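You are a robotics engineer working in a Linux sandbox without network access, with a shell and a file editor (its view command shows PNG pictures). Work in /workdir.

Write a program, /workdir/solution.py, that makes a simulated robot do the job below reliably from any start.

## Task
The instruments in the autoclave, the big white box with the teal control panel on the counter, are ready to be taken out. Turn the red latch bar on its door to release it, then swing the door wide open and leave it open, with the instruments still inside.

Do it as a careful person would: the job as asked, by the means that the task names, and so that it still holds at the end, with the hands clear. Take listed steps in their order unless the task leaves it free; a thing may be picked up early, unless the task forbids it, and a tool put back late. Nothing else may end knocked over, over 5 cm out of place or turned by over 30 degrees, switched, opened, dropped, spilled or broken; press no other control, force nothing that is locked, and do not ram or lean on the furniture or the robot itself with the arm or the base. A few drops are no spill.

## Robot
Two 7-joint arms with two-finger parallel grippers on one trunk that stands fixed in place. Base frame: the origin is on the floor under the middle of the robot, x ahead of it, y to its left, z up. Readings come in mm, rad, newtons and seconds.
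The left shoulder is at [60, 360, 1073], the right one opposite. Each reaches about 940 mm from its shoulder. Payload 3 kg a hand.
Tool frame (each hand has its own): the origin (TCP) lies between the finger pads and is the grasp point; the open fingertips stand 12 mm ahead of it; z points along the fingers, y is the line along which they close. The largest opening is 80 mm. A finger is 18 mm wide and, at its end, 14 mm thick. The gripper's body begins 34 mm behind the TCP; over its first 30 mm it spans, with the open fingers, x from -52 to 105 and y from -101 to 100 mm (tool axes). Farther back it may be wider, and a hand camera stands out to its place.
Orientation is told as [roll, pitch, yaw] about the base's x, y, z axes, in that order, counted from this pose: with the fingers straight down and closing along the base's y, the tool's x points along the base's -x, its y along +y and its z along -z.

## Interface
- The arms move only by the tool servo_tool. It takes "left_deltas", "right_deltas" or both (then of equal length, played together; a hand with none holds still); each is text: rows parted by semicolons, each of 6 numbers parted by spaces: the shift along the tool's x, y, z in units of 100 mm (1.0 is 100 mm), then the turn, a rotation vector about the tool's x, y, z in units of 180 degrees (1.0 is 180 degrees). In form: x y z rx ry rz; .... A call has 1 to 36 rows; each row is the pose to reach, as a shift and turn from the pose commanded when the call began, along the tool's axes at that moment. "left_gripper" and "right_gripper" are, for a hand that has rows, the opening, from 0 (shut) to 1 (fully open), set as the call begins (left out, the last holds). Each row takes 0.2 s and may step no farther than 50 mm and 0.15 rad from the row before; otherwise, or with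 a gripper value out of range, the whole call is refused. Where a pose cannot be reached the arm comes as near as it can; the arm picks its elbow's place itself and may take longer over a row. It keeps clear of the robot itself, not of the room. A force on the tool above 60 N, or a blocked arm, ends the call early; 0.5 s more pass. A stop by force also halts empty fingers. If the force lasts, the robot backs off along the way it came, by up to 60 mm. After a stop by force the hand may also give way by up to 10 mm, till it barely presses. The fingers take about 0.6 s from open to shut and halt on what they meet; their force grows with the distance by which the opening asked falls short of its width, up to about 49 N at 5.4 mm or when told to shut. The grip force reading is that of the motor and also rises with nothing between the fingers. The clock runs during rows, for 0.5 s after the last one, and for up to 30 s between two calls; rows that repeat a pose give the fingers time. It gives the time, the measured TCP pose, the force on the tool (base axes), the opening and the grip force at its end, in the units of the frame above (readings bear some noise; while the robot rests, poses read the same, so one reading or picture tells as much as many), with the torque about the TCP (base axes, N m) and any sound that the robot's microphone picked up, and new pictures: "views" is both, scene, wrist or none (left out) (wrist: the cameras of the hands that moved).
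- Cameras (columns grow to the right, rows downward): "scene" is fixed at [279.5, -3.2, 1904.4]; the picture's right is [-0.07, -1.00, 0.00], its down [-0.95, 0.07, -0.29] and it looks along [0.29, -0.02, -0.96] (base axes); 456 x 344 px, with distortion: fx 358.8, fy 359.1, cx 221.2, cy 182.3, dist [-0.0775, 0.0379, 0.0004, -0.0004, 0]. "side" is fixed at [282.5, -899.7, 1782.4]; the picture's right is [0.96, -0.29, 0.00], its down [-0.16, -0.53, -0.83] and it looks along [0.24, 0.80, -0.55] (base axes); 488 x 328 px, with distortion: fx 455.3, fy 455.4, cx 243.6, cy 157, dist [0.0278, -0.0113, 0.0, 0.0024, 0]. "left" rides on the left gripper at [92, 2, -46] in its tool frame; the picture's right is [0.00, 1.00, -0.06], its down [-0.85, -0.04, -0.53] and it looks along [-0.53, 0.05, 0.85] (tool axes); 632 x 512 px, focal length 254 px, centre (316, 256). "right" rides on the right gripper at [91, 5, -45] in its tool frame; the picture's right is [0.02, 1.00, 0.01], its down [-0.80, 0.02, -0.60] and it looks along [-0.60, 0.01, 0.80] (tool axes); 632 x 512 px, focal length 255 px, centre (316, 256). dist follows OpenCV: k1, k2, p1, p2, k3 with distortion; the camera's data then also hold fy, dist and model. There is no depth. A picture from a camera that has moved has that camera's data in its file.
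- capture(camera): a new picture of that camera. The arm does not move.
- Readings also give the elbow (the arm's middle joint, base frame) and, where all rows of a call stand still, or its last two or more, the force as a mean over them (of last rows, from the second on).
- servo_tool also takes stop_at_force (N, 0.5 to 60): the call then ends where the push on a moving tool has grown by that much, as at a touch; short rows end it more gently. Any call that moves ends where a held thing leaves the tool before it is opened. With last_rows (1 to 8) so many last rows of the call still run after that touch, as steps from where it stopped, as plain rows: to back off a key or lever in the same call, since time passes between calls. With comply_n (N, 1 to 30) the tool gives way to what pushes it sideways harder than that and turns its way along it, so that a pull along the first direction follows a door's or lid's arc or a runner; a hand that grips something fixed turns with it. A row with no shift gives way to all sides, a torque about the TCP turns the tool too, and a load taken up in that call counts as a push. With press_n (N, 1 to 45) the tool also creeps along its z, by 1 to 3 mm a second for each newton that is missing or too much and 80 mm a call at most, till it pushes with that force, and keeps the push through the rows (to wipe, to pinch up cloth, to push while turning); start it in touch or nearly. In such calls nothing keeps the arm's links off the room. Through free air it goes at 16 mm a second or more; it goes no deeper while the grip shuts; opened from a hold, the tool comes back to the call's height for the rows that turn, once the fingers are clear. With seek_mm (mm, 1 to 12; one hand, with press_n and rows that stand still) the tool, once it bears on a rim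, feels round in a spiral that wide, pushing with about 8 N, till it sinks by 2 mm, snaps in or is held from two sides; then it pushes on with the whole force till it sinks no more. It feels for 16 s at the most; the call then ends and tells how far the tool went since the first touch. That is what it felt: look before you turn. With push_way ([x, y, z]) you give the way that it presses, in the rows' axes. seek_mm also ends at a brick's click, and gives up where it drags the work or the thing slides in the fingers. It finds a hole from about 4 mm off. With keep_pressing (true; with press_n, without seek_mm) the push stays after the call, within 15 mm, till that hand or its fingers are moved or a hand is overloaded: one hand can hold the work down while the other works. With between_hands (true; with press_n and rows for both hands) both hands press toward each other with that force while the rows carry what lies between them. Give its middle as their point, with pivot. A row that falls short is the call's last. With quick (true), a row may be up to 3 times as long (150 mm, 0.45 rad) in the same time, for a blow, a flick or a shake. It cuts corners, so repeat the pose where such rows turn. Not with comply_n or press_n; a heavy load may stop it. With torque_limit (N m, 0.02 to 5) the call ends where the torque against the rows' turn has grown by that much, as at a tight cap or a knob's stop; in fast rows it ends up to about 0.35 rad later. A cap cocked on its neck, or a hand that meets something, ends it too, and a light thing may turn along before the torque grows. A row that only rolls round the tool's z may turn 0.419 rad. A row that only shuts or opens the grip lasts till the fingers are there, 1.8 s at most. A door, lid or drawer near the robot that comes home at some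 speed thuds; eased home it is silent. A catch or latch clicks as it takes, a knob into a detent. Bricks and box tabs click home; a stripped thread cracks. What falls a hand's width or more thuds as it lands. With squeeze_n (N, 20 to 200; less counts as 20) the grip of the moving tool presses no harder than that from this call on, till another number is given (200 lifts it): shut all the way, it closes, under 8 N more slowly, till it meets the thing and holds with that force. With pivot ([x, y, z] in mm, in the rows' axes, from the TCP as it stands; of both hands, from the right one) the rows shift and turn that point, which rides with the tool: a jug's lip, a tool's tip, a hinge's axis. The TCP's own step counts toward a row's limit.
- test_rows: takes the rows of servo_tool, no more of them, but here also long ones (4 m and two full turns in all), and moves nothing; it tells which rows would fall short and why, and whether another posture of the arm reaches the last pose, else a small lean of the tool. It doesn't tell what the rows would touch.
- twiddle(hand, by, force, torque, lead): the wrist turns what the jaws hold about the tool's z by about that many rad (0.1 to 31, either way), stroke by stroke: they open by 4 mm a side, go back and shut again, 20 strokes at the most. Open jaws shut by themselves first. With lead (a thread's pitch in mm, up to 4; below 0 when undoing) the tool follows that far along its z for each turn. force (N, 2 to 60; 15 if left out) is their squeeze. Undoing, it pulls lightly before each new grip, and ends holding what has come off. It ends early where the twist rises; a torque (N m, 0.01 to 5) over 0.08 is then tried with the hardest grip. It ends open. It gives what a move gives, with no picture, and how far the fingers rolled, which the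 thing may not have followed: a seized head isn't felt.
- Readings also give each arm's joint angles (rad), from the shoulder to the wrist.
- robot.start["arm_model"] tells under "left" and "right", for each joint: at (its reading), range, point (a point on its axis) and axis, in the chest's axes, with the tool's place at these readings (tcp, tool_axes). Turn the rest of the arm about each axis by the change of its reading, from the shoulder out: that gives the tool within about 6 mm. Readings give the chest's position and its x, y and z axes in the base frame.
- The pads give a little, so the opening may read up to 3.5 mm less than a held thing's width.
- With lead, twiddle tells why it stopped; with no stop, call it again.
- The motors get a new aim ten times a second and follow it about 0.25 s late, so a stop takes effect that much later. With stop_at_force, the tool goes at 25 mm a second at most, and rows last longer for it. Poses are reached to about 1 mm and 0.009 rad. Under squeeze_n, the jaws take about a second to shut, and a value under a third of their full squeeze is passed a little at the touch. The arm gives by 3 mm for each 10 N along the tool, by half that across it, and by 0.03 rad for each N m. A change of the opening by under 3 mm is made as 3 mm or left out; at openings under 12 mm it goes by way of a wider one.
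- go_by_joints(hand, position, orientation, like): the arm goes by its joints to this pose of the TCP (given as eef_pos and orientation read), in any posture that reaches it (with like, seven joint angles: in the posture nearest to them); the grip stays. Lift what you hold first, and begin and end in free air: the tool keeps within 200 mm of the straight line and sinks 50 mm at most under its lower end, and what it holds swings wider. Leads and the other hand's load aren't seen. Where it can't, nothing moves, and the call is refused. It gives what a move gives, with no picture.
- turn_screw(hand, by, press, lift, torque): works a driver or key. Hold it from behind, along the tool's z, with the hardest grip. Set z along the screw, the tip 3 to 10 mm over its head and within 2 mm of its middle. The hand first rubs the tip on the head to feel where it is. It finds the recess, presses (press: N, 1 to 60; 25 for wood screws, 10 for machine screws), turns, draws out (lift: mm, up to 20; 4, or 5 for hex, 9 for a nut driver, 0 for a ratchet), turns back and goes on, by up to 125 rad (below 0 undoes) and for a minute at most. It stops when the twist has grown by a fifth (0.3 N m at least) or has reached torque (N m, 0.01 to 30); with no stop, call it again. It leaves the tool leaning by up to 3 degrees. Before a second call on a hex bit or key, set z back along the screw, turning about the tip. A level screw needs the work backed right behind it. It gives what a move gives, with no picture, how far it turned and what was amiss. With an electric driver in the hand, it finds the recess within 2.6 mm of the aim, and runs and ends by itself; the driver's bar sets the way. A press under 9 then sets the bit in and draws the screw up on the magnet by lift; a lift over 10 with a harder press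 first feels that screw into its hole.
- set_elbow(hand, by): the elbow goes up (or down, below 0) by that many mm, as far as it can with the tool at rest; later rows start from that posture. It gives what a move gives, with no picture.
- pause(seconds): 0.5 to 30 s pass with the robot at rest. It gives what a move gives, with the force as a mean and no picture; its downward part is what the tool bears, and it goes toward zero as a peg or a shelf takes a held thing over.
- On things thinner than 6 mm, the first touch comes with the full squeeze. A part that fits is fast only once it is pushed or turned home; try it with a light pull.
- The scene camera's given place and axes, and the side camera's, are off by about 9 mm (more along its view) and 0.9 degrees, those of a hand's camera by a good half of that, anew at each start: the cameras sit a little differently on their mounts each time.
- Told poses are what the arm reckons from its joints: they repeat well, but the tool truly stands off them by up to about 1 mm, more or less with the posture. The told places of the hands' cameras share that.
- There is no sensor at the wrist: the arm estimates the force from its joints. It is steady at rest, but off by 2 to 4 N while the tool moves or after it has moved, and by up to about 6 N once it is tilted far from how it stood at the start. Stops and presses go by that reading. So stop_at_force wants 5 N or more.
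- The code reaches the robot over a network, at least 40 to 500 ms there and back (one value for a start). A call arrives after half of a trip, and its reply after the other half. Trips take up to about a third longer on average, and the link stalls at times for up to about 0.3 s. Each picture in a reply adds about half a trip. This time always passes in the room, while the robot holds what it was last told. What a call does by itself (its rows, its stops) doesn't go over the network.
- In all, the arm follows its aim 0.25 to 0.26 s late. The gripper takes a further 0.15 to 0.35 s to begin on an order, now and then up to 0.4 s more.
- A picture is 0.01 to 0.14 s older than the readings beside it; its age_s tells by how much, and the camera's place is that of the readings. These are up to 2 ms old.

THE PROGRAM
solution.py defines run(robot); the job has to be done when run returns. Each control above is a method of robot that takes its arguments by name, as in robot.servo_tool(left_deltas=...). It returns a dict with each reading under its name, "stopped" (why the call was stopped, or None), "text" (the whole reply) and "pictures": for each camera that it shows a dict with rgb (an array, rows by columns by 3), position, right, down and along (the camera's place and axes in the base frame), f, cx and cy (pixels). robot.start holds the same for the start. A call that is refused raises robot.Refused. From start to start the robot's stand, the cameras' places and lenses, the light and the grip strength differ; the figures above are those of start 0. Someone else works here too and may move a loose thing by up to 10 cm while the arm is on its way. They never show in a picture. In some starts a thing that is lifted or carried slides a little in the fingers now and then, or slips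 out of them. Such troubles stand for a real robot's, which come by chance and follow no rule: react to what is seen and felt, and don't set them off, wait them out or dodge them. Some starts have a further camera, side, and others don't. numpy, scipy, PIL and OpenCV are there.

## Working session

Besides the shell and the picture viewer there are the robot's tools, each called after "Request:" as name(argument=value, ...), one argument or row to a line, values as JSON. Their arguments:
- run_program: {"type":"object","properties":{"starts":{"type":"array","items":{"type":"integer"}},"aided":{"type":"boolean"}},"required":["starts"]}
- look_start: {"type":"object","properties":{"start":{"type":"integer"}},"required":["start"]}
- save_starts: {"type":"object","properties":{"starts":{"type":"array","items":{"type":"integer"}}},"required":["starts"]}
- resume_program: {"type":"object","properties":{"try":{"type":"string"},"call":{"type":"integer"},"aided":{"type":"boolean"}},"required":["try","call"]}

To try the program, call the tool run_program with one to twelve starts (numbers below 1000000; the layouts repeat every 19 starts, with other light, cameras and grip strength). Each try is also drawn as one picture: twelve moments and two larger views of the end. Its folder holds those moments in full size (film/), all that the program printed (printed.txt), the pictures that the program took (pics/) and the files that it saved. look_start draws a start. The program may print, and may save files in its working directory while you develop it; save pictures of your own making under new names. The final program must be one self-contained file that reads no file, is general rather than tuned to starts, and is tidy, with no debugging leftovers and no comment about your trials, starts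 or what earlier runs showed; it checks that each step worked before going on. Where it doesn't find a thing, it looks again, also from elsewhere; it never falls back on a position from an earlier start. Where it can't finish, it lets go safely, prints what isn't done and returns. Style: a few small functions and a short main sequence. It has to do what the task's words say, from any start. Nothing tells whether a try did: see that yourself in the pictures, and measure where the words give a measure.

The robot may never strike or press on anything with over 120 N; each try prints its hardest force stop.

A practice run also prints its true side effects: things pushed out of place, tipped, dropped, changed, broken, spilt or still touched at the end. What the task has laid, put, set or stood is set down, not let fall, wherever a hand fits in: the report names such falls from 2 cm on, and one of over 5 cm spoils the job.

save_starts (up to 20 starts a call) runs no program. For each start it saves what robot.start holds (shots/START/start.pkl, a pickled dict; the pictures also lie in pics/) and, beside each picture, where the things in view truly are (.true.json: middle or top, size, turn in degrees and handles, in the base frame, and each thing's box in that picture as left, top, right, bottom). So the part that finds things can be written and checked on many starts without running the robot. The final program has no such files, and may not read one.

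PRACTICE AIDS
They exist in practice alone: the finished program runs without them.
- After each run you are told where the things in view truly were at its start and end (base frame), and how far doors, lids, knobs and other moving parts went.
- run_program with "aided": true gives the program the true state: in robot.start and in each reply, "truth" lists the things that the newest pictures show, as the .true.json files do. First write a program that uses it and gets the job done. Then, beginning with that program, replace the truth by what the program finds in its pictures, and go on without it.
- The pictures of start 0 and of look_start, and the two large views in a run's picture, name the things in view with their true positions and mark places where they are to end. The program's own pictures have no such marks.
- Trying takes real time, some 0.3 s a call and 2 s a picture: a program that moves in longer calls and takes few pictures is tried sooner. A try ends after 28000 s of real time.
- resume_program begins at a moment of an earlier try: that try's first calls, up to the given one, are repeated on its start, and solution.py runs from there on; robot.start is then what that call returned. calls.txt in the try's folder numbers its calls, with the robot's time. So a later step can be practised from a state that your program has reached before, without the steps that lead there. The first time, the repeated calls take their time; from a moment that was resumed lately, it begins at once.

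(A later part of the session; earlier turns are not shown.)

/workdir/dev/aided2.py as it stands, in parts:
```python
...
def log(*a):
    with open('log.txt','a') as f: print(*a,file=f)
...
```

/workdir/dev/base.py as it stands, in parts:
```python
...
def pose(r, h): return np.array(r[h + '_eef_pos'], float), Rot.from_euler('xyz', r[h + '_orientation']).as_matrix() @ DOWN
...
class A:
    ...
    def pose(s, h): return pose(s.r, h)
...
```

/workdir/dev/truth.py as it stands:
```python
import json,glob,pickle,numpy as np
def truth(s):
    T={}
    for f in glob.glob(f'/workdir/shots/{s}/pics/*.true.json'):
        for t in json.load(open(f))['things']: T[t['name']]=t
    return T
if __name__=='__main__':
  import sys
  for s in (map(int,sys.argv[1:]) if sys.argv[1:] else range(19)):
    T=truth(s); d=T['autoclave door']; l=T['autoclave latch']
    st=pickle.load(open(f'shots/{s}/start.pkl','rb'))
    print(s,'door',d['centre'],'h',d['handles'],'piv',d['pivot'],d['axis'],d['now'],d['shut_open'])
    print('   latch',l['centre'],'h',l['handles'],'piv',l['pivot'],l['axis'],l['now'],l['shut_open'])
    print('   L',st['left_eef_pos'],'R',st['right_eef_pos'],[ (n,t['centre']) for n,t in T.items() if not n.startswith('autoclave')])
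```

View /workdir/dev/v.png

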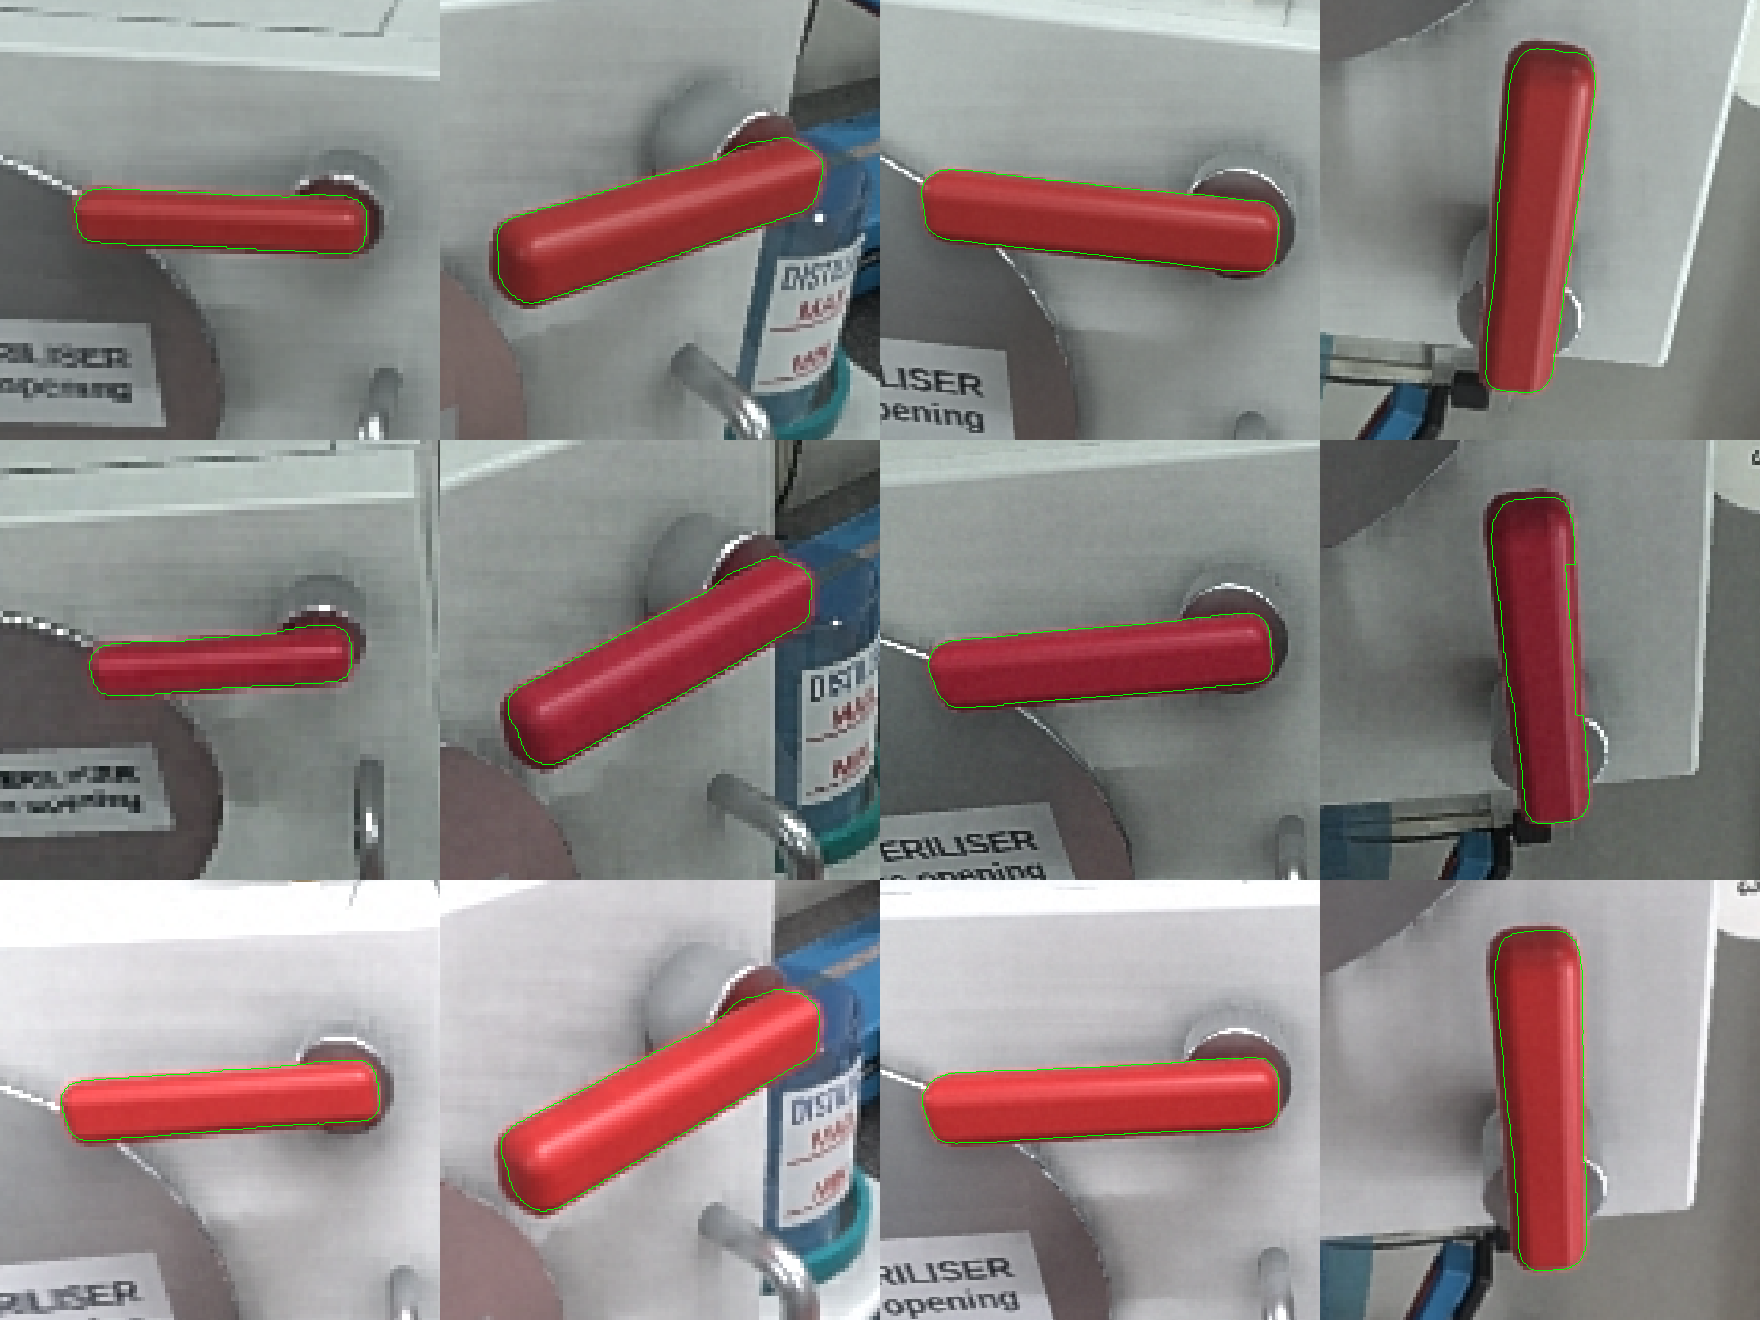

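```bash
cd /workdir; cat > dev/main.py <<'E'
"""Release the autoclave's red latch bar and swing its door wide open.

The right hand measures the door with its camera, turns the bar and pulls the
door part way by its handle; the left hand takes the handle over for the rest.
Lengths are in mm, angles in degrees; a pose is (position, matrix of tool axes).
"""
import itertools
import warnings
from dataclasses import dataclass

import cv2
import numpy as np
from scipy.ndimage import map_coordinates
from scipy.optimize import least_squares
from scipy.spatial.transform import Rotation

warnings.filterwarnings("ignore", message="Gimbal lock")

AHEAD, LEFT, UP = np.eye(3)
FINGERS_DOWN = np.diag([-1.0, 1.0, -1.0])
# Elbow-up postures in which a level hand has its camera on top.
POSTURE = {"left": [-0.6, -0.05, -0.25, 2.3, 1.1, 2.05, 0.75],
           "right": [-0.1, -0.4, 0.6, 2.5, -2.2, 0.65, -0.55]}
SEARCH_PLACES = [(520, -150, 1200), (520, 20, 1200), (520, -60, 1320), (480, 150, 1280), (520, -200, 1100)]
# Close views of the bar: offset from it (ahead, left, up), yaw and roll of the hand.
DOOR_VIEWS = [((-150, 150, 0), 0, 0), ((-90, 80, 10), -40, 0)]
HANDLE_VIEWS = [((-85, 5, -55), -10, 0), ((-85, -85, -55), -10, 0)]
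ROLLED_VIEWS = [((-80, 30, 0), 0, -90)]

OPEN = 0.6          # finger opening for going round the bar or the handle
STAND_OFF = 70      # distance from which a grasp is approached
HOOK_DEPTH = 15     # this far past the handle's rod, the pads close behind it
LATCH_FREE = 74     # tilt from which the bar counts as turned
HANDOVER, WIDE_OPEN = 60, 96


class Failed(Exception):
    """A step could not be done."""


# ---------------------------------------------------------------- geometry

def turn(axis, angle):
    return Rotation.from_rotvec(axis * angle, degrees=True).as_matrix()


def unit(vectors):
    return vectors / np.linalg.norm(vectors, axis=-1, keepdims=True)


def level(position, yaw=0.0, roll=0.0):
    """Pose with level fingers that point along yaw; at roll 0 the camera is on top."""
    return np.array(position, float), turn(UP, yaw) @ turn(AHEAD, roll) @ np.c_[UP, -LEFT, AHEAD]


def shifted(pose, x=0.0, y=0.0, z=0.0):
    return pose[0] + pose[1] @ [x, y, z], pose[1]


def swung(pose, centre, axis, angle):
    rotation = turn(axis, angle)
    return centre + rotation @ (pose[0] - centre), rotation @ pose[1]


def arc(pose, centre, axis, angle, step):
    count = int(np.clip(np.ceil(angle / step), 1, 36))
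    return [swung(pose, centre, axis, angle * k / count) for k in range(1, count + 1)]


@dataclass
class Door:
    """The door's parts, placed as they lie when it is shut, and how far they are turned."""
    hub: np.ndarray             # point in the bar about which it turns
    yaw: float                  # direction into the door's face
    tilt: float                 # of the bar, upward from level
    size: np.ndarray            # bar: half depth, half length, half height, corner radius
    hinge: np.ndarray = None
    handle: np.ndarray = None
    angle: float = 0.0

    def opened(self, pose, angle=None):
        """Where a pose on the shut door lies when the door stands at this angle."""
        angle = self.angle if angle is None else angle
        return swung(pose, self.hinge, -UP, angle) if angle else pose

    def bar(self):
        """Middle and axes of the bar; its hub is an eighth of its length from the end."""
        axes = turn(UP, self.yaw) @ turn(AHEAD, self.tilt)
        return self.hub + 0.75 * self.size[1] * axes[:, 1], axes


# ---------------------------------------------------------------- the arms

class Arm:
    def __init__(self, robot, side):
        self.robot, self.side = robot, side
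        self.mount = np.zeros(6)    # shift and turn that correct the camera's told place
        self.shut = False
        self.read(robot.start)

    def read(self, reply, commanded=None):
        """Take in a reply. A holding hand is bent off its aim, so there the commanded pose is kept."""
        axes = Rotation.from_euler("xyz", reply[f"{self.side}_orientation"]).as_matrix() @ FINGERS_DOWN
        self.pose = np.array(reply[f"{self.side}_eef_pos"], float), axes
        self.gap = reply[f"{self.side}_finger_gap"]
        if commanded and self.shut and not reply["stopped"]:
            self.pose = commanded
        return not reply["stopped"]

    def move(self, poses, step=40.0, **options):
        """Go through the poses in straight lines. False if the move was stopped."""
        origin, frame = self.pose
        rows = []
        for (p0, r0), (p1, r1) in zip([self.pose] + poses, poses):
            spin = Rotation.from_matrix(r0.T @ r1).as_rotvec()
            count = int(np.ceil(max(np.linalg.norm(p1 - p0) / step, np.linalg.norm(spin) / 0.13, 1)))
            for part in np.arange(1, count + 1) / count:
                rotation = Rotation.from_matrix(frame.T @ r0) * Rotation.from_rotvec(part * spin)
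                row = np.r_[(p0 + part * (p1 - p0) - origin) @ frame / 100, rotation.as_rotvec() / np.pi]
                rows.append(" ".join(f"{value:.5f}" for value in row))
        return self.read(self.robot.servo_tool(**{f"{self.side}_deltas": ";".join(rows)}, **options), poses[-1])

    def travel(self, *poses):
        if not self.move(list(poses)):
            raise Failed(f"the {self.side} arm was stopped on its way")

    def make_level(self, pose):
        """Draw back with the fingers down, then turn the hand level in free air."""
        self.travel((np.array([min(pose[0][0], 470), pose[0][1], 1220]), FINGERS_DOWN))
        orientation = Rotation.from_matrix(pose[1] @ FINGERS_DOWN).as_euler("xyz")
        if not self.read(self.robot.go_by_joints(hand=self.side, position=pose[0].tolist(),
                                                 orientation=orientation.tolist(), like=POSTURE[self.side])):
            raise Failed(f"the {self.side} hand could not be turned level")

    def grip(self, opening):
        self.shut = opening == 0
        self.move([self.pose], **{f"{self.side}_gripper": opening})

    def grasp(self, pose):
        """Come in along the fingers, stopping at a touch, and shut them."""
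        self.travel(shifted(pose, z=-STAND_OFF))
        self.grip(OPEN)
        self.move([shifted(pose, z=-20), shifted(pose, z=-8), pose], step=5, stop_at_force=12)
        self.grip(0)

    def let_go(self):
        self.grip(OPEN)
        self.move([shifted(self.pose, z=-STAND_OFF)], step=15)

    def look(self, pose):
        self.travel(pose)
        return View(self.robot.capture(camera=self.side)["pictures"][self.side])


# ---------------------------------------------------------------- seeing

def red_outlines(rgb):
    """Outlines, in pixels, of the strongly red patches that lie wholly in the picture."""
    zoom, near = 3, np.ones((15, 15), np.uint8)
    image = cv2.resize(cv2.GaussianBlur(rgb.astype(np.float32), (0, 0), 0.7), None, fx=zoom, fy=zoom)
    red = image[..., 0] - image[..., 1:].max(axis=2)
    strong = np.uint8((red > 0.4 * image[..., 0]) & (red > 30))
    inside_edge = 2 * red > cv2.dilate(red, near) + cv2.erode(red, near)
    _, labels, stats, _ = cv2.connectedComponentsWithStats(strong)
    outlines = []
    for label, (left, top, width, height, area) in enumerate(stats):
        margin = min(left, top, red.shape[1] - left - width, red.shape[0] - top - height)
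        if label == 0 or area < 80 * zoom ** 2 or margin < 2 * zoom:
            continue
        patch = labels == label
        core = np.uint8(patch & (red > 0.65 * np.median(red[patch])))
        mask = cv2.dilate(core, near[:9, :9]) & inside_edge | cv2.erode(core, near[:5, :5])
        contours, _ = cv2.findContours(mask, cv2.RETR_EXTERNAL, cv2.CHAIN_APPROX_NONE)
        outlines.append((max(contours, key=len)[:, 0] - 1) / zoom)
    return outlines


class View:
    """A picture from a hand's camera."""

    def __init__(self, picture):
        self.origin = np.array(picture["position"], float)
        self.axes = np.c_[picture["right"], picture["down"], picture["along"]]
        self.focal, self.centre = picture["f"], np.array([picture["cx"], picture["cy"]])
        self.brightness = np.log(cv2.GaussianBlur(picture["rgb"].mean(axis=2), (0, 0), 0.7) + 20)
        self.outlines = red_outlines(picture["rgb"])

    def camera(self, mount):
        return self.origin + self.axes @ mount[:3], self.axes @ turn(mount[3:], 1.0)

    def ray(self, pixel):
        return unit(self.axes @ np.append(pixel - self.centre, self.focal))

    def sample(self, points, mount):
        """Brightness where the points show; NaN outside the picture."""
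        origin, axes = self.camera(mount)
        local = (points - origin) @ axes
        pixels = self.focal * local[..., :2] / np.maximum(local[..., 2:], 1) + self.centre
        return map_coordinates(self.brightness, [pixels[..., 1], pixels[..., 0]], order=1, cval=np.nan)

    def outline_at(self, point):
        """The red outline that lies in the direction of the point, if there is one."""
        def miss(outline):
            return np.linalg.norm(np.cross(self.ray(outline.mean(axis=0)), point - self.origin))
        return max((outline for outline in self.outlines if miss(outline) < 30), key=len, default=None)

    def misfit(self, outline, bar, size, mount):
        """By how much the bar, a rounded box, misses each plane of sight that grazes the outline."""
        angles = np.radians(np.arange(7.5, 360, 15))
        ways = np.c_[np.cos(angles), np.sin(angles)]
        origin, axes = self.camera(mount)
        normals = unit(np.c_[ways, -((outline - self.centre) @ ways.T).max(axis=0) / self.focal]) @ axes.T
        return normals @ (bar[0] - origin) + np.abs(normals @ bar[1]) @ (size[:3] - size[3]) + size[3]


def match_bar(first, second):
    """Middle of a red thing within reach that both views show as a hand-sized bar, or None."""
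    views, found = (first, second), []
    for outlines in itertools.product(first.outlines, second.outlines):
        boxes = [cv2.minAreaRect(np.float32(outline)) for outline in outlines]
        rays = [view.ray(np.array(box[0])) for view, box in zip(views, boxes)]
        ranges = np.linalg.lstsq(np.c_[rays[0], -rays[1]], second.origin - first.origin, rcond=None)[0]
        ends = [view.origin + reach * ray for view, reach, ray in zip(views, ranges, rays)]
        middle, miss = np.mean(ends, axis=0), np.linalg.norm(ends[0] - ends[1])
        sizes = [np.sort(box[1]) * ((middle - view.origin) @ view.axes[:, 2]) / view.focal
                 for view, box in zip(views, boxes)]
        if miss < 12 and 620 < middle[0] < 950 and all(8 < w < 30 and max(50, 2.5 * w) < l < 130 for w, l in sizes):
            found.append((miss, middle))
    return min(found, key=lambda item: item[0])[1] if found else None


def search_bar(arm):
    """Look ahead from one place after another until two views agree on the red bar."""
    views = []
    for place in SEARCH_PLACES:
        views.append(arm.look(level(place)))
        for earlier in views[:-1]:
            middle = match_bar(earlier, views[-1])
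            if middle is not None:
                return middle, views
    raise Failed("no red latch bar is in sight")


def fit_bar(views, middle):
    """Fit the bar and the camera's mounting error to all views. Gives the door and that error."""
    seen = [(view, view.outline_at(middle)) for view in views]
    seen = [(view, outline) for view, outline in seen if outline is not None]
    if len(seen) < 5:
        return None, np.zeros(6)

    def errors(x):
        door, mount = Door(x[:3], x[3], x[4], x[5:9]), x[9:]
        pixels = [view.misfit(outline, door.bar(), door.size, mount) * view.focal
                  / np.linalg.norm(middle - view.origin) for view, outline in seen]
        return np.concatenate(pixels + [mount[:3] / 8, mount[3:] / 0.8, (door.size[3:] - 5) / 3])

    guess = np.r_[middle - 30 * LEFT, 0, 0, 8, 40, 8, 5, np.zeros(6)]
    fit = least_squares(errors, guess, loss="soft_l1", f_scale=0.5)
    if np.percentile(np.abs(fit.fun), 80) > 1.0:
        return None, np.zeros(6)
    return Door(fit.x[:3], fit.x[3], fit.x[4], fit.x[5:9]), fit.x[9:]


def find_upright(door, views, mount, box, bright, dark):
    """Find an upright line that is darker at the `dark` than at the `bright` offsets to its left.

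    The box gives the ranges to search from the hub (into the door, left, up), in bar lengths.
    Gives the line's middle, or None unless two views show it clearly inside the box.
    """
    depths, lefts, heights = 2 * door.size[1] * np.array(box)
    grid = np.meshgrid(np.arange(*depths, 0.7), np.arange(*lefts, 0.7), np.linspace(*heights, 21), indexing="ij")
    points = door.hub + np.stack(grid, axis=-1) @ turn(UP, door.yaw).T
    scores = []
    for view in views:
        across = unit(np.cross(UP, points - view.origin))
        light, shade = (np.array([view.sample(points + offset * across, mount) for offset in offsets])
                        for offsets in (bright, dark))
        contrast = np.maximum(light.min(axis=0) - shade, 0).mean(axis=0)
        scores.append(np.sqrt(np.nan_to_num(contrast)).mean(axis=-1))
    i, j = np.unravel_index(np.argmax(sum(scores)), scores[0].shape)
    inside = 0 < i < points.shape[0] - 1 and 0 < j < points.shape[1] - 1
    return points[i, j].mean(axis=0) if inside and sum(score[i, j] > 0.25 for score in scores) >= 2 else None


def survey(arm):
    """Measure the latch bar, the hinged edge of the door and the rod of its pull handle."""
    middle, views = search_bar(arm)
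    handle_views = []
    for change in ((0, 0, 0), (-20, 10, -15), (10, -10, 10)):
        for entry in DOOR_VIEWS + HANDLE_VIEWS + ROLLED_VIEWS:
            offset, yaw, roll = entry
            views.append(arm.look(level(middle + offset + change, yaw, roll)))
            if entry in HANDLE_VIEWS:
                handle_views.append(views[-1])
        door, arm.mount = fit_bar(views, middle)
        if door is None:
            continue
        door.hinge = find_upright(door, views, arm.mount, [(0.0, 0.75), (2.4, 4.3), (-1.9, 0.2)], [-2.5], [2.5])
        door.handle = find_upright(door, handle_views, arm.mount, [(-0.3, 0.2), (-0.4, 0.25), (-1.5, -1.15)],
                                   [-7, 7], np.linspace(-4.5, 4.5, 7))
        if door.hinge is not None and door.handle is not None:
            return door
    raise Failed("the door's latch, hinge and handle could not all be made out")


def see_turn(arm, pose, size, bar_at):
    """Look from the pose and give the angle at which bar_at(angle) matches the red bar."""
    for back in (0, 30):
        view = arm.look(shifted(pose, x=back / 2, y=back, z=-back))
        fits = []
        for outline in view.outlines:
            def errors(x):
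                mount = arm.mount + np.r_[x[1:], 0, 0, 0]
                return np.r_[view.misfit(outline, bar_at(x[0]), size, mount), x[1:] / 5]
            guess = min(([angle, 0, 0, 0] for angle in range(0, 105, 4)),
                        key=lambda x: np.linalg.norm(errors(np.array(x))))
            fits.append(least_squares(errors, guess))
        best = min(fits, key=lambda fit: fit.cost, default=None)
        if best is not None and np.sqrt(np.mean(best.fun ** 2)) < 1.5:
            return best.x[0]
    raise Failed("the red bar is not where it should show")


# ---------------------------------------------------------------- the job

def turn_latch(arm, door):
    """Take the bar near its tip and turn it up to its stop."""
    axis = turn(UP, door.yaw) @ AHEAD
    for _ in range(3):
        arm.grasp(shifted(level(door.hub, door.yaw, door.tilt - 90), x=1.75 * door.size[1] - 15))
        if arm.gap > door.size[2]:
            if door.tilt > 70 or arm.move(arc(arm.pose, door.hub, axis, 74 - door.tilt, 4)):
                arm.move(arc(arm.pose, door.hub, axis, 26, 1), stop_at_force=18)
        arm.let_go()
        shut_bar = swung(door.bar(), door.hub, axis, -door.tilt)
        door.tilt = see_turn(arm, shifted(level(door.hub, door.yaw), z=-85), door.size,
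                             lambda tilt: swung(shut_bar, door.hub, axis, tilt))
        if door.tilt > LATCH_FREE:
            return
    raise Failed(f"the latch bar turned only {door.tilt:.0f} degrees")


def pull_door(arm, door, goal):
    """Close the fingertips behind the handle's rod and draw the door round to the goal angle."""
    for _ in range(3):
        hook = shifted(level(door.handle, door.yaw), z=HOOK_DEPTH)
        arm.grasp(door.opened(hook))
        left = goal - door.angle
        free = door.angle > 5
        if not free:
            free = arm.move(arc(arm.pose, door.hinge, -UP, 8, 0.5), stop_at_force=52)
            left -= 8
        if free:
            arm.move(arc(arm.pose, door.hinge, -UP, left, 1.5), comply_n=12, stop_at_force=30)
        reached = door.yaw - np.degrees(np.arctan2(arm.pose[1][1, 2], arm.pose[1][0, 2]))
        arm.let_go()
        door.angle = see_turn(arm, door.opened(shifted(level(door.hub, door.yaw), z=-75), reached), door.size,
                              lambda angle: door.opened(door.bar(), angle))
        if door.angle > goal - 5:
            return
    raise Failed(f"the door opened only {door.angle:.0f} degrees")


def run(robot):
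    left, right = Arm(robot, "left"), Arm(robot, "right")
    left_rest, right_rest = level((430, 480, 1180), -80), level((380, -330, 1180), -60)
    undone = "the latch is not released and the door is not open"
    try:
        left.make_level(left_rest)
        right.make_level(level(SEARCH_PLACES[0]))
        door = survey(right)
        turn_latch(right, door)
        undone = "the door is not wide open"
        pull_door(right, door, HANDOVER)
        right.travel(shifted(right.pose, y=170), right_rest)    # round the door's free edge
        pull_door(left, door, WIDE_OPEN)
        undone = "the left hand is not drawn back"
        left.travel(left_rest)
        print(f"Done: latch turned {door.tilt:.0f} degrees, door open {door.angle:.0f} degrees.")
    except (Failed, robot.Refused) as reason:
        print(f"Not done: {undone} ({reason}).")
        for arm in (left, right):
            if arm.shut:
                arm.let_go()
E
cat > dev/debug_tail.py <<'E'


# ---- dev wrapper
import pickle as _pk, time as _tm
_PICS = []
def _log(*a):
    with open('log.txt', 'a') as f: print(*a, file=f)
class _Spy:
    def __init__(s, robot): s.r = robot; s.start = robot.start; s.Refused = robot.Refused
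    def _show(s, tag, h, r):
        import inspect
        names = [f.function for f in inspect.stack()[2:6]]
        A = Rotation.from_euler('xyz', r[h + '_orientation']).as_matrix() @ FINGERS_DOWN
        _log(h[0].upper(), '/'.join(n for n in names[::-1] if n not in ('move', 'run', '<module>', 'main')), tag, 't', r['time_s'], r[h + '_eef_pos'], 'yaw %.1f' % np.degrees(np.arctan2(A[1, 2], A[0, 2])), 'F', np.round(r[h + '_ft_force']).astype(int).tolist(), 'gap', r[h + '_finger_gap'], 'q', np.round(r[h + '_joint angles'], 1).tolist(), (r['stopped'] or '').split(';')[0])
        for l in r['text'].split('\n'):
            if not l.startswith(('left_', 'right_', 'time_s', 'chest', 'stopped')) and 'joints allow' not in l: _log('    >', l[:200])
    def servo_tool(s, **k):
        r = s.r.servo_tool(**k); h = 'left' if 'left_deltas' in k else 'right'
        s._show('n%d' % (k[h + '_deltas'].count(';') + 1), h, r); return r
    def go_by_joints(s, **k):
        r = s.r.go_by_joints(**k); s._show('J', k['hand'], r); return r
    def capture(s, **k):
        r = s.r.capture(**k); _PICS.append(r['pictures'][k['camera']]); return r
_run, _survey, _see = run, survey, see_turn
_OUT = {}
def survey(arm):
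    d = _survey(arm); _OUT['door'] = dict(vars(d)); _log('SURVEY', {k: np.round(v, 1).tolist() for k, v in vars(d).items()}, arm.mount.round(1))
    if _SURVEY_ONLY: raise Failed('survey only')
    return d
def see_turn(*a, **k):
    v = _see(*a, **k); _log('SEEN %.1f' % v); _OUT.setdefault('seen', []).append(round(float(v), 1)); return v
def run(robot):
    try: _run(_Spy(robot))
    finally:
        _pk.dump((_PICS, _OUT), open('mypics.pkl', 'wb')); print('seen', _OUT.get('seen'), 'pictures', len(_PICS))
_SURVEY_ONLY = False
E
cat > dev/off0.py <<'E'
import sys,glob,pickle,time
import numpy as np
import main as m
np.set_printoptions(precision=1, suppress=True, linewidth=190)
for d in sorted(glob.glob('/workdir/runs/008_*')):
    P, T = pickle.load(open(d + '/mypics.pkl', 'rb'))
    lp = np.array(T['autoclave latch']['pivot']); hp = np.array(T['autoclave door']['pivot']); H=np.array(T['autoclave door']['handles'][0])
    dd = hp - lp; sc = np.linalg.norm(dd[:2]) / 281.3; yaw = np.degrees(np.arctan2(-dd[0], dd[1])); A=m.turn(m.UP,yaw)
    t0=time.time()
    V=[m.View(p) for n,p,t in P[:6]]; t1=time.time()
    mid=m.match_bar(V[0],V[1])
    door,mount=m.fit_bar(V,mid); t2=time.time()
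    hinge=m.find_upright(door,V,mount,[(0.0, 0.75), (2.4, 4.3), (-1.9, 0.2)], [-2.5], [2.5]); t3=time.time()
    print(d[-8:],'coarse',mid-door.bar()[0],'hub',(door.hub-lp)@A+[28.6*sc,0,0],'yaw %.2f tilt %.2f'%(door.yaw-yaw,door.tilt),door.size/sc,'hinge',((hinge-hp)@A)[:2],np.diff([t0,t1,t2,t3]))
E
cd dev; python3 off0.py
```

```text
_start10 coarse [-6.4 -2.7 -0.2] hub [-0.1 -0.5 -0.3] yaw 0.44 tilt -0.02 [ 7.3 42.1  7.9  5.1] hinge [-0.  -1.5] [0.8 0.1 0.3]
_start14 coarse [4.1 3.1 0.5] hub [ 0.1  0.3 -0. ] yaw 0.95 tilt 0.29 [ 7.6 41.8  8.   5.3] hinge [0.7 0.8] [0.7 0.1 0.2]
_start18 coarse [-1.9  1.9 -1.8] hub [0.6 0.8 0.3] yaw 1.15 tilt 0.32 [ 7.4 41.8  7.8  5. ] hinge [2.3 0.7] [0.7 0.1 0.3]
8_start5 coarse [-0.2 -2.1  2.9] hub [-0.5 -0.3  1.4] yaw 1.20 tilt 0.37 [ 7.6 42.   7.9  5.1] hinge [0.8 0.3] [0.7 0.1 0.2]
8_start7 coarse [ 4.4  2.7 -4.1] hub [0.3 0.6 0.7] yaw 0.83 tilt 0.05 [ 7.5 41.9  7.9  5.2] hinge [0.8 0.5] [0.7 0.1 0.3]
8_start9 coarse [-3.1  4.4  4.5] hub [0.4 1.2 1.4] yaw 1.06 tilt 0.58 [ 7.6 41.8  7.9  5.1] hinge [3.7 3.1] [0.7 0.1 0.2]
```

```bash
cd /workdir; cat dev/main.py dev/debug_tail.py > solution.py; echo "_SURVEY_ONLY = True" >> solution.py
cat > dev/off1.py <<'E'
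import sys,glob,pickle,time,re
import numpy as np
import main as m
from truth import truth
np.set_printoptions(precision=1, suppress=True, linewidth=190, sign=' ',floatmode='fixed')
class FakeArm:
    def __init__(s,P): s.P=list(P); s.mount=np.zeros(6); s.n=0
    def look(s,pose):
        s.n+=1
        if not s.P: raise m.Failed('out of pictures')
        return m.View(s.P.pop(0))
def ref(s):
    T=truth(s%19)
    lp = np.array(T['autoclave latch']['pivot']); hp = np.array(T['autoclave door']['pivot']); H=np.array(T['autoclave door']['handles'][0])
    dd = hp - lp; sc = np.linalg.norm(dd[:2]) / 281.3; yaw = np.degrees(np.arctan2(-dd[0], dd[1]))
    return lp,hp,H,sc,yaw
def report(tag,s,door,extra=''):
    lp,hp,H,sc,yaw=ref(s); A=m.turn(m.UP,yaw)
    print('%-16s'%tag,'hub',(door.hub-lp)@A+[28.6*sc,0,0],'yaw %5.2f tilt %5.2f'%(door.yaw-yaw,door.tilt),'hinge',((door.hinge-hp)@A)[:2],'handle',(door.handle-H)@A,extra)
if __name__=='__main__':
  for pat in sys.argv[1:]:
    for d in sorted(glob.glob('/workdir/runs/%s_*'%pat)):
        s=int(d.split('start')[-1]); P,O=pickle.load(open(d+'/mypics.pkl','rb'))
        a=FakeArm(P)
        try: door=m.survey(a)
        except m.Failed as e: print(d,'FAILED',e); continue
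        report(d.split('/')[-1],s,door,'n %d mount %s'%(a.n,a.mount[:3]))
E
```

```text
(no output)
```

Request:
run_program(
  starts=[19,20,21,22,23,25,27,30],
)

```text
start 19: the program ran to its end; ended at 28 s after 18 calls; force stops 0; side effects: none; picture: runs/009_start19/film.png
truly, at the start (base frame, mm): autoclave door middle [782.0, -17.0, 1119.0], turned to 0.0 degrees (shut 0.0, open 100.0); autoclave latch middle [740.0, -118.0, 1196.0], turned to -0.0 degrees (shut 0.0, open 80.0); autoclave tank middle [846.0, -280.0, 1053.0], turned -93.0 degrees; autoclave switch middle [761.0, -287.0, 960.0], turned to -9.0 degrees (shut -9.0, open 9.0); autoclave start key middle [769.0, -136.0, 960.0], slid to -0.0 (shut 0.0, open 3.0); distilled-water jug middle [807.0, 297.0, 971.0], turned 139.0 degrees; curette pouch middle [647.0, -443.0, 913.0], turned 180.0 degrees; autoclave programme dial middle [766.0, -58.0, 956.0], turned to -30.0 degrees (shut -30.0, open 30.0)
truly, at the end (base frame, mm): autoclave door middle [782.0, -17.0, 1119.0], turned to 0.0 degrees (shut 0.0, open 100.0); autoclave latch middle [740.0, -118.0, 1196.0], turned to -0.0 degrees (shut 0.0, open 80.0); autoclave programme dial middle [766.0, -58.0, 956.0], turned to -30.0 degrees (shut -30.0, open 30.0); autoclave start key middle [769.0, -136.0, 960.0], slid to -0.0 (shut 0.0, open 3.0); autoclave tank middle [846.0, -280.0, 1053.0], turned -93.0 degrees; autoclave switch middle [761.0, -287.0, 960.0], turned to -9.0 degrees (shut -9.0, open 9.0); autoclave middle [970.0, -110.0, 1127.0], turned -93.0 degrees; clean instrument tray middle [748.0, 558.0, 919.0], turned 132.0 degrees
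truly, parts that move: autoclave door turns from 0 (shut) to 100 (open) degrees: 0 at the start, 0 to 0 on the way, 0 at the end; autoclave latch turns from 0 (shut) to 80 (open) degrees: -0 at the start, -0 to -0 on the way, -0 at the end; autoclave switch turns from -9 (shut) to 9 (open) degrees: -9 at the start, -9 to -9 on the way, -9 at the end; autoclave start key slides from 0 (shut) to 3 (open) mm: -0 at the start, -0 to -0 on the way, -0 at the end; autoclave programme dial turns from -30 (shut) to 30 (open) degrees: -30 at the start, -30 to -30 on the way, -30 at the end; steam vent valve turns from 0 (shut) to 90 (open) degrees: 0 at the start, 0 to 0 on the way, 0 at the end
Not done: the latch is not released and the door is not open (survey only).
seen None pictures 7

start 20: the program ran to its end; ended at 26 s after 18 calls; force stops 0; side effects: none; picture: runs/009_start20/film.png
truly, at the start (base frame, mm): autoclave door middle [827.0, 37.0, 991.0], turned to 0.0 degrees (shut 0.0, open 100.0); autoclave latch middle [800.0, -56.0, 1059.0], turned to -0.0 degrees (shut 0.0, open 80.0); autoclave switch middle [836.0, -203.0, 850.0], turned to -9.0 degrees (shut -9.0, open 9.0); curette pouch middle [767.0, -387.0, 808.0], turned 176.0 degrees; autoclave tank middle [910.0, -188.0, 932.0], turned -86.0 degrees
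truly, at the end (base frame, mm): autoclave door middle [827.0, 37.0, 991.0], turned to 0.0 degrees (shut 0.0, open 100.0); autoclave latch middle [800.0, -56.0, 1059.0], turned to -0.0 degrees (shut 0.0, open 80.0); autoclave programme dial middle [817.0, 0.0, 847.0], turned to -30.0 degrees (shut -30.0, open 30.0); autoclave start key middle [828.0, -69.0, 850.0], slid to -0.0 (shut 0.0, open 3.0); autoclave tank middle [910.0, -188.0, 932.0], turned -86.0 degrees; autoclave switch middle [836.0, -203.0, 850.0], turned to -9.0 degrees (shut -9.0, open 9.0); autoclave middle [1002.0, -26.0, 998.0], turned -86.0 degrees; distilled-water jug middle [881.0, 289.0, 864.0], turned 96.0 degrees; curette pouch middle [767.0, -387.0, 808.0], turned 176.0 degrees
truly, parts that move: autoclave door turns from 0 (shut) to 100 (open) degrees: 0 at the start, 0 to 0 on the way, 0 at the end; autoclave latch turns from 0 (shut) to 80 (open) degrees: -0 at the start, -0 to -0 on the way, -0 at the end; autoclave switch turns from -9 (shut) to 9 (open) degrees: -9 at the start, -9 to -9 on the way, -9 at the end; autoclave programme dial turns from -30 (shut) to 30 (open) degrees: -30 at the start, -30 to -30 on the way, -30 at the end; autoclave start key slides from 0 (shut) to 3 (open) mm: -0 at the start, -0 to -0 on the way, -0 at the end; steam vent valve turns from 0 (shut) to 90 (open) degrees: 0 at the start, 0 to 0 on the way, 0 at the end
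Not done: the latch is not released and the door is not open (survey only).
seen None pictures 7

start 21: the program ran to its end; ended at 25 s after 18 calls; force stops 0; side effects: none; picture: runs/009_start21/film.png
truly, at the start (base frame, mm): autoclave door middle [836.0, 47.0, 1114.0], turned to 0.0 degrees (shut 0.0, open 100.0); autoclave latch middle [808.0, -57.0, 1190.0], turned to -0.0 degrees (shut 0.0, open 80.0); autoclave switch middle [849.0, -220.0, 957.0], turned to -9.0 degrees (shut -9.0, open 9.0); autoclave tank middle [932.0, -203.0, 1049.0], turned -85.0 degrees; curette pouch middle [825.0, -402.0, 910.0], turned 166.0 degrees; autoclave start key middle [838.0, -71.0, 956.0], slid to -0.0 (shut 0.0, open 3.0); distilled-water jug middle [836.0, 337.0, 973.0], turned 117.0 degrees; autoclave programme dial middle [826.0, 5.0, 953.0], turned to -30.0 degrees (shut -30.0, open 30.0)
truly, at the end (base frame, mm): autoclave door middle [836.0, 47.0, 1114.0], turned to 0.0 degrees (shut 0.0, open 100.0); autoclave latch middle [808.0, -57.0, 1190.0], turned to -0.0 degrees (shut 0.0, open 80.0); autoclave programme dial middle [826.0, 5.0, 953.0], turned to -30.0 degrees (shut -30.0, open 30.0); autoclave start key middle [838.0, -71.0, 956.0], slid to -0.0 (shut 0.0, open 3.0); autoclave tank middle [932.0, -203.0, 1049.0], turned -85.0 degrees; autoclave switch middle [849.0, -220.0, 957.0], turned to -9.0 degrees (shut -9.0, open 9.0); autoclave middle [1032.0, -22.0, 1122.0], turned -85.0 degrees; steam vent valve middle [1082.0, -175.0, 1274.0], turned to 0.0 degrees (shut 0.0, open 90.0); clean instrument tray middle [758.0, 516.0, 916.0], turned 114.0 degrees; distilled-water jug middle [836.0, 337.0, 973.0], turned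 117.0 degrees
truly, parts that move: autoclave door turns from 0 (shut) to 100 (open) degrees: 0 at the start, 0 to 0 on the way, 0 at the end; autoclave latch turns from 0 (shut) to 80 (open) degrees: -0 at the start, -0 to -0 on the way, -0 at the end; autoclave switch turns from -9 (shut) to 9 (open) degrees: -9 at the start, -9 to -9 on the way, -9 at the end; autoclave start key slides from 0 (shut) to 3 (open) mm: -0 at the start, -0 to -0 on the way, -0 at the end; autoclave programme dial turns from -30 (shut) to 30 (open) degrees: -30 at the start, -30 to -30 on the way, -30 at the end; steam vent valve turns from 0 (shut) to 90 (open) degrees: 0 at the start, 0 to 0 on the way, 0 at the end
Not done: the latch is not released and the door is not open (survey only).
seen None pictures 7

start 22: the program ran to its end; ended at 24 s after 18 calls; force stops 0; side effects: none; picture: runs/009_start22/film.png
truly, at the start (base frame, mm): autoclave door middle [804.0, 20.0, 997.0], turned to 0.0 degrees (shut 0.0, open 100.0); autoclave latch middle [771.0, -72.0, 1066.0], turned to -0.0 degrees (shut 0.0, open 80.0); distilled-water jug middle [859.0, 255.0, 868.0], turned 142.0 degrees; autoclave programme dial middle [792.0, -17.0, 851.0], turned to -30.0 degrees (shut -30.0, open 30.0); autoclave tank middle [874.0, -212.0, 938.0], turned -90.0 degrees; autoclave switch middle [798.0, -223.0, 855.0], turned to -9.0 degrees (shut -9.0, open 9.0); autoclave start key middle [798.0, -87.0, 854.0], slid to -0.0 (shut 0.0, open 3.0)
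truly, at the end (base frame, mm): autoclave door middle [804.0, 20.0, 997.0], turned to 0.0 degrees (shut 0.0, open 100.0); autoclave latch middle [771.0, -72.0, 1066.0], turned to -0.0 degrees (shut 0.0, open 80.0); autoclave programme dial middle [792.0, -17.0, 851.0], turned to -30.0 degrees (shut -30.0, open 30.0); autoclave start key middle [798.0, -87.0, 854.0], slid to -0.0 (shut 0.0, open 3.0); autoclave tank middle [874.0, -212.0, 938.0], turned -90.0 degrees; autoclave switch middle [798.0, -223.0, 855.0], turned to -9.0 degrees (shut -9.0, open 9.0); autoclave middle [977.0, -55.0, 1004.0], turned -90.0 degrees; steam vent valve middle [1012.0, -197.0, 1143.0], turned to 0.0 degrees (shut 0.0, open 90.0); distilled-water jug middle [859.0, 255.0, 868.0], turned 142.0 degrees
truly, parts that move: autoclave door turns from 0 (shut) to 100 (open) degrees: 0 at the start, 0 to 0 on the way, 0 at the end; autoclave latch turns from 0 (shut) to 80 (open) degrees: -0 at the start, -0 to -0 on the way, -0 at the end; autoclave programme dial turns from -30 (shut) to 30 (open) degrees: -30 at the start, -30 to -30 on the way, -30 at the end; autoclave switch turns from -9 (shut) to 9 (open) degrees: -9 at the start, -9 to -9 on the way, -9 at the end; autoclave start key slides from 0 (shut) to 3 (open) mm: -0 at the start, -0 to -0 on the way, -0 at the end; steam vent valve turns from 0 (shut) to 90 (open) degrees: 0 at the start, 0 to 0 on the way, 0 at the end; ultraviolet cabinet switch turns from -9 (shut) to 9 (open) degrees: -9 at the start, -9 to -9 on the way, -9 at the end
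Not done: the latch is not released and the door is not open (survey only).
seen None pictures 7

start 23: the program ran to its end; ended at 32 s after 18 calls; force stops 0; side effects: none; picture: runs/009_start23/film.png
truly, at the start (base frame, mm): autoclave door middle [838.0, -67.0, 1019.0], turned to 0.0 degrees (shut 0.0, open 100.0); autoclave latch middle [799.0, -156.0, 1088.0], turned to -0.0 degrees (shut 0.0, open 80.0); curette pouch middle [728.0, -411.0, 835.0], turned 168.0 degrees; autoclave switch middle [816.0, -308.0, 878.0], turned to -9.0 degrees (shut -9.0, open 9.0); distilled-water jug middle [915.0, 194.0, 886.0], turned 123.0 degrees; ultraviolet cabinet timer middle [1004.0, 234.0, 1382.0], turned to -60.0 degrees (shut -60.0, open 60.0); autoclave tank middle [891.0, -302.0, 960.0], turned -94.0 degrees; autoclave start key middle [824.0, -173.0, 877.0], slid to -0.0 (shut 0.0, open 3.0); clean instrument tray middle [852.0, 395.0, 842.0], turned 65.0 degrees; ultraviolet cabinet switch middle [999.0, 72.0, 1385.0], turned to -9.0 degrees (shut -9.0, open 9.0)
truly, at the end (base frame, mm): autoclave door middle [838.0, -67.0, 1019.0], turned to 0.0 degrees (shut 0.0, open 100.0); autoclave latch middle [799.0, -156.0, 1088.0], turned to -0.0 degrees (shut 0.0, open 80.0); autoclave programme dial middle [823.0, -104.0, 874.0], turned to -30.0 degrees (shut -30.0, open 30.0); autoclave start key middle [824.0, -173.0, 877.0], slid to -0.0 (shut 0.0, open 3.0); autoclave tank middle [891.0, -302.0, 960.0], turned -94.0 degrees; autoclave switch middle [816.0, -308.0, 878.0], turned to -9.0 degrees (shut -9.0, open 9.0); autoclave middle [1003.0, -153.0, 1026.0], turned -94.0 degrees; curette pouch middle [728.0, -411.0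, 835.0], turned 168.0 degrees; distilled-water jug middle [915.0, 194.0, 886.0], turned 123.0 degrees
truly, parts that move: autoclave door turns from 0 (shut) to 100 (open) degrees: 0 at the start, 0 to 0 on the way, 0 at the end; autoclave latch turns from 0 (shut) to 80 (open) degrees: -0 at the start, -0 to -0 on the way, -0 at the end; autoclave switch turns from -9 (shut) to 9 (open) degrees: -9 at the start, -9 to -9 on the way, -9 at the end; ultraviolet cabinet timer turns from -60 (shut) to 60 (open) degrees: -60 at the start, -60 to -60 on the way, -60 at the end; autoclave start key slides from 0 (shut) to 3 (open) mm: -0 at the start, -0 to -0 on the way, -0 at the end; ultraviolet cabinet switch turns from -9 (shut) to 9 (open) degrees: -9 at the start, -9 to -9 on the way, -9 at the end; autoclave programme dial turns from -30 (shut) to 30 (open) degrees: -30 at the start, -30 to -30 on the way, -30 at the end; steam vent valve turns from 0 (shut) to 90 (open) degrees: 0 at the start, 0 to 0 on the way, 0 at the end
Not done: the latch is not released and the door is not open (survey only).
seen None pictures 7

start 25: the program ran to its end; ended at 34 s after 18 calls; force stops 0; side effects: none; picture: runs/009_start25/film.png
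truly, at the start (base frame, mm): autoclave door middle [788.0, -8.0, 1015.0], turned to 0.0 degrees (shut 0.0, open 100.0); distilled-water jug middle [789.0, 282.0, 881.0], turned 101.0 degrees; autoclave latch middle [749.0, -98.0, 1083.0], turned to -0.0 degrees (shut 0.0, open 80.0); autoclave programme dial middle [773.0, -45.0, 870.0], turned to -30.0 degrees (shut -30.0, open 30.0); autoclave tank middle [843.0, -243.0, 956.0], turned -93.0 degrees; autoclave switch middle [767.0, -249.0, 873.0], turned to -9.0 degrees (shut -9.0, open 9.0); distiller switch middle [928.0, 418.0, 872.0], turned to -9.0 degrees (shut -9.0, open 9.0); autoclave start key middle [775.0, -115.0, 873.0], slid to -0.0 (shut 0.0, open 3.0); curette pouch middle [695.0, -386.0, 831.0], turned -171.0 degrees; clean instrument tray middle [790.0, 501.0, 836.0], turned 93.0 degrees; steam vent valve middle [980.0, -237.0, 1159.0], turned to 0.0 degrees (shut 0.0, open 90.0)
truly, at the end (base frame, mm): autoclave door middle [788.0, -8.0, 1015.0], turned to 0.0 degrees (shut 0.0, open 100.0); autoclave latch middle [749.0, -98.0, 1083.0], turned to -0.0 degrees (shut 0.0, open 80.0); autoclave programme dial middle [773.0, -45.0, 870.0], turned to -30.0 degrees (shut -30.0, open 30.0); autoclave start key middle [775.0, -115.0, 873.0], slid to -0.0 (shut 0.0, open 3.0); autoclave tank middle [843.0, -243.0, 956.0], turned -93.0 degrees; autoclave switch middle [767.0, -249.0, 873.0], turned to -9.0 degrees (shut -9.0, open 9.0); autoclave middle [954.0, -93.0, 1022.0], turned -93.0 degrees; steam vent valve middle [980.0, -237.0, 1159.0], turned to 0.0 degrees (shut 0.0, open 90.0); curette pouch middle [695.0, -386.0, 831.0], turned -171.0 degrees; distilled-water jug middle [789.0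, 282.0, 881.0], turned 101.0 degrees
truly, parts that move: autoclave door turns from 0 (shut) to 100 (open) degrees: 0 at the start, 0 to 0 on the way, 0 at the end; autoclave latch turns from 0 (shut) to 80 (open) degrees: -0 at the start, -0 to -0 on the way, -0 at the end; autoclave programme dial turns from -30 (shut) to 30 (open) degrees: -30 at the start, -30 to -30 on the way, -30 at the end; autoclave switch turns from -9 (shut) to 9 (open) degrees: -9 at the start, -9 to -9 on the way, -9 at the end; distiller switch turns from -9 (shut) to 9 (open) degrees: -9 at the start, -9 to -9 on the way, -9 at the end; autoclave start key slides from 0 (shut) to 3 (open) mm: -0 at the start, -0 to -0 on the way, -0 at the end; steam vent valve turns from 0 (shut) to 90 (open) degrees: 0 at the start, 0 to 0 on the way, 0 at the end
Not done: the latch is not released and the door is not open (survey only).
seen None pictures 7

start 27: the program ran to its end; ended at 28 s after 18 calls; force stops 0; side effects: none; picture: runs/009_start27/film.png
truly, at the start (base frame, mm): autoclave door middle [810.0, 50.0, 1019.0], turned to 0.0 degrees (shut 0.0, open 100.0); autoclave latch middle [779.0, -45.0, 1089.0], turned to -0.0 degrees (shut 0.0, open 80.0); autoclave switch middle [810.0, -198.0, 874.0], turned to -9.0 degrees (shut -9.0, open 9.0); distilled-water jug middle [777.0, 276.0, 886.0], turned 100.0 degrees; autoclave tank middle [887.0, -185.0, 959.0], turned -88.0 degrees; autoclave start key middle [806.0, -60.0, 874.0], slid to -0.0 (shut 0.0, open 3.0); curette pouch middle [728.0, -353.0, 831.0], turned -170.0 degrees; autoclave programme dial middle [798.0, 11.0, 871.0], turned to -30.0 degrees (shut -30.0, open 30.0); clean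 instrument tray middle [710.0, 577.0, 837.0], turned 85.0 degrees
truly, at the end (base frame, mm): autoclave door middle [810.0, 50.0, 1019.0], turned to 0.0 degrees (shut 0.0, open 100.0); autoclave latch middle [779.0, -45.0, 1089.0], turned to -0.0 degrees (shut 0.0, open 80.0); autoclave programme dial middle [798.0, 11.0, 871.0], turned to -30.0 degrees (shut -30.0, open 30.0); autoclave start key middle [806.0, -60.0, 874.0], slid to -0.0 (shut 0.0, open 3.0); autoclave tank middle [887.0, -185.0, 959.0], turned -88.0 degrees; autoclave switch middle [810.0, -198.0, 874.0], turned to -9.0 degrees (shut -9.0, open 9.0); autoclave middle [987.0, -22.0, 1026.0], turned -88.0 degrees; distilled-water jug middle [777.0, 276.0, 886.0], turned 100.0 degrees; curette pouch middle [728.0, -353.0, 831.0], turned -170.0 degrees
truly, parts that move: autoclave door turns from 0 (shut) to 100 (open) degrees: 0 at the start, 0 to 0 on the way, 0 at the end; autoclave latch turns from 0 (shut) to 80 (open) degrees: -0 at the start, -0 to -0 on the way, -0 at the end; autoclave switch turns from -9 (shut) to 9 (open) degrees: -9 at the start, -9 to -9 on the way, -9 at the end; autoclave start key slides from 0 (shut) to 3 (open) mm: -0 at the start, -0 to -0 on the way, -0 at the end; autoclave programme dial turns from -30 (shut) to 30 (open) degrees: -30 at the start, -30 to -30 on the way, -30 at the end; steam vent valve turns from 0 (shut) to 90 (open) degrees: 0 at the start, 0 to 0 on the way, 0 at the end
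Not done: the latch is not released and the door is not open (survey only).
seen None pictures 7

start 30: the program ran to its end; ended at 25 s after 18 calls; force stops 0; side effects: none; picture: runs/009_start30/film.png
truly, at the start (base frame, mm): autoclave door middle [814.0, 66.0, 1102.0], turned to 0.0 degrees (shut 0.0, open 100.0); autoclave latch middle [786.0, -38.0, 1178.0], turned to -0.0 degrees (shut 0.0, open 80.0); distilled-water jug middle [782.0, 317.0, 954.0], turned 118.0 degrees; autoclave tank middle [912.0, -184.0, 1037.0], turned -85.0 degrees; autoclave switch middle [829.0, -202.0, 945.0], turned to -9.0 degrees (shut -9.0, open 9.0); autoclave programme dial middle [804.0, 24.0, 941.0], turned to -30.0 degrees (shut -30.0, open 30.0); autoclave start key middle [817.0, -53.0, 944.0], slid to -0.0 (shut 0.0, open 3.0); curette pouch middle [750.0, -343.0, 898.0], turned -177.0 degrees
truly, at the end (base frame, mm): autoclave door middle [814.0, 66.0, 1102.0], turned to 0.0 degrees (shut 0.0, open 100.0); autoclave latch middle [786.0, -38.0, 1178.0], turned to -0.0 degrees (shut 0.0, open 80.0); autoclave programme dial middle [804.0, 24.0, 941.0], turned to -30.0 degrees (shut -30.0, open 30.0); autoclave start key middle [817.0, -53.0, 944.0], slid to -0.0 (shut 0.0, open 3.0); autoclave tank middle [912.0, -184.0, 1037.0], turned -85.0 degrees; autoclave switch middle [829.0, -202.0, 945.0], turned to -9.0 degrees (shut -9.0, open 9.0); autoclave middle [1011.0, -1.0, 1110.0], turned -85.0 degrees; steam vent valve middle [1062.0, -155.0, 1263.0], turned to 0.0 degrees (shut 0.0, open 90.0); distilled-water jug middle [782.0, 317.0, 954.0], turned 118.0 degrees; clean instrument tray middle [724.0, 543.0, 905.0],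 turned 152.0 degrees; curette pouch middle [750.0, -343.0, 898.0], turned -177.0 degrees
truly, parts that move: autoclave door turns from 0 (shut) to 100 (open) degrees: 0 at the start, 0 to 0 on the way, 0 at the end; autoclave latch turns from 0 (shut) to 80 (open) degrees: -0 at the start, -0 to -0 on the way, -0 at the end; autoclave switch turns from -9 (shut) to 9 (open) degrees: -9 at the start, -9 to -9 on the way, -9 at the end; autoclave programme dial turns from -30 (shut) to 30 (open) degrees: -30 at the start, -30 to -30 on the way, -30 at the end; autoclave start key slides from 0 (shut) to 3 (open) mm: -0 at the start, -0 to -0 on the way, -0 at the end; steam vent valve turns from 0 (shut) to 90 (open) degrees: 0 at the start, 0 to 0 on the way, 0 at the end
Not done: the latch is not released and the door is not open (survey only).
seen None pictures 7
```

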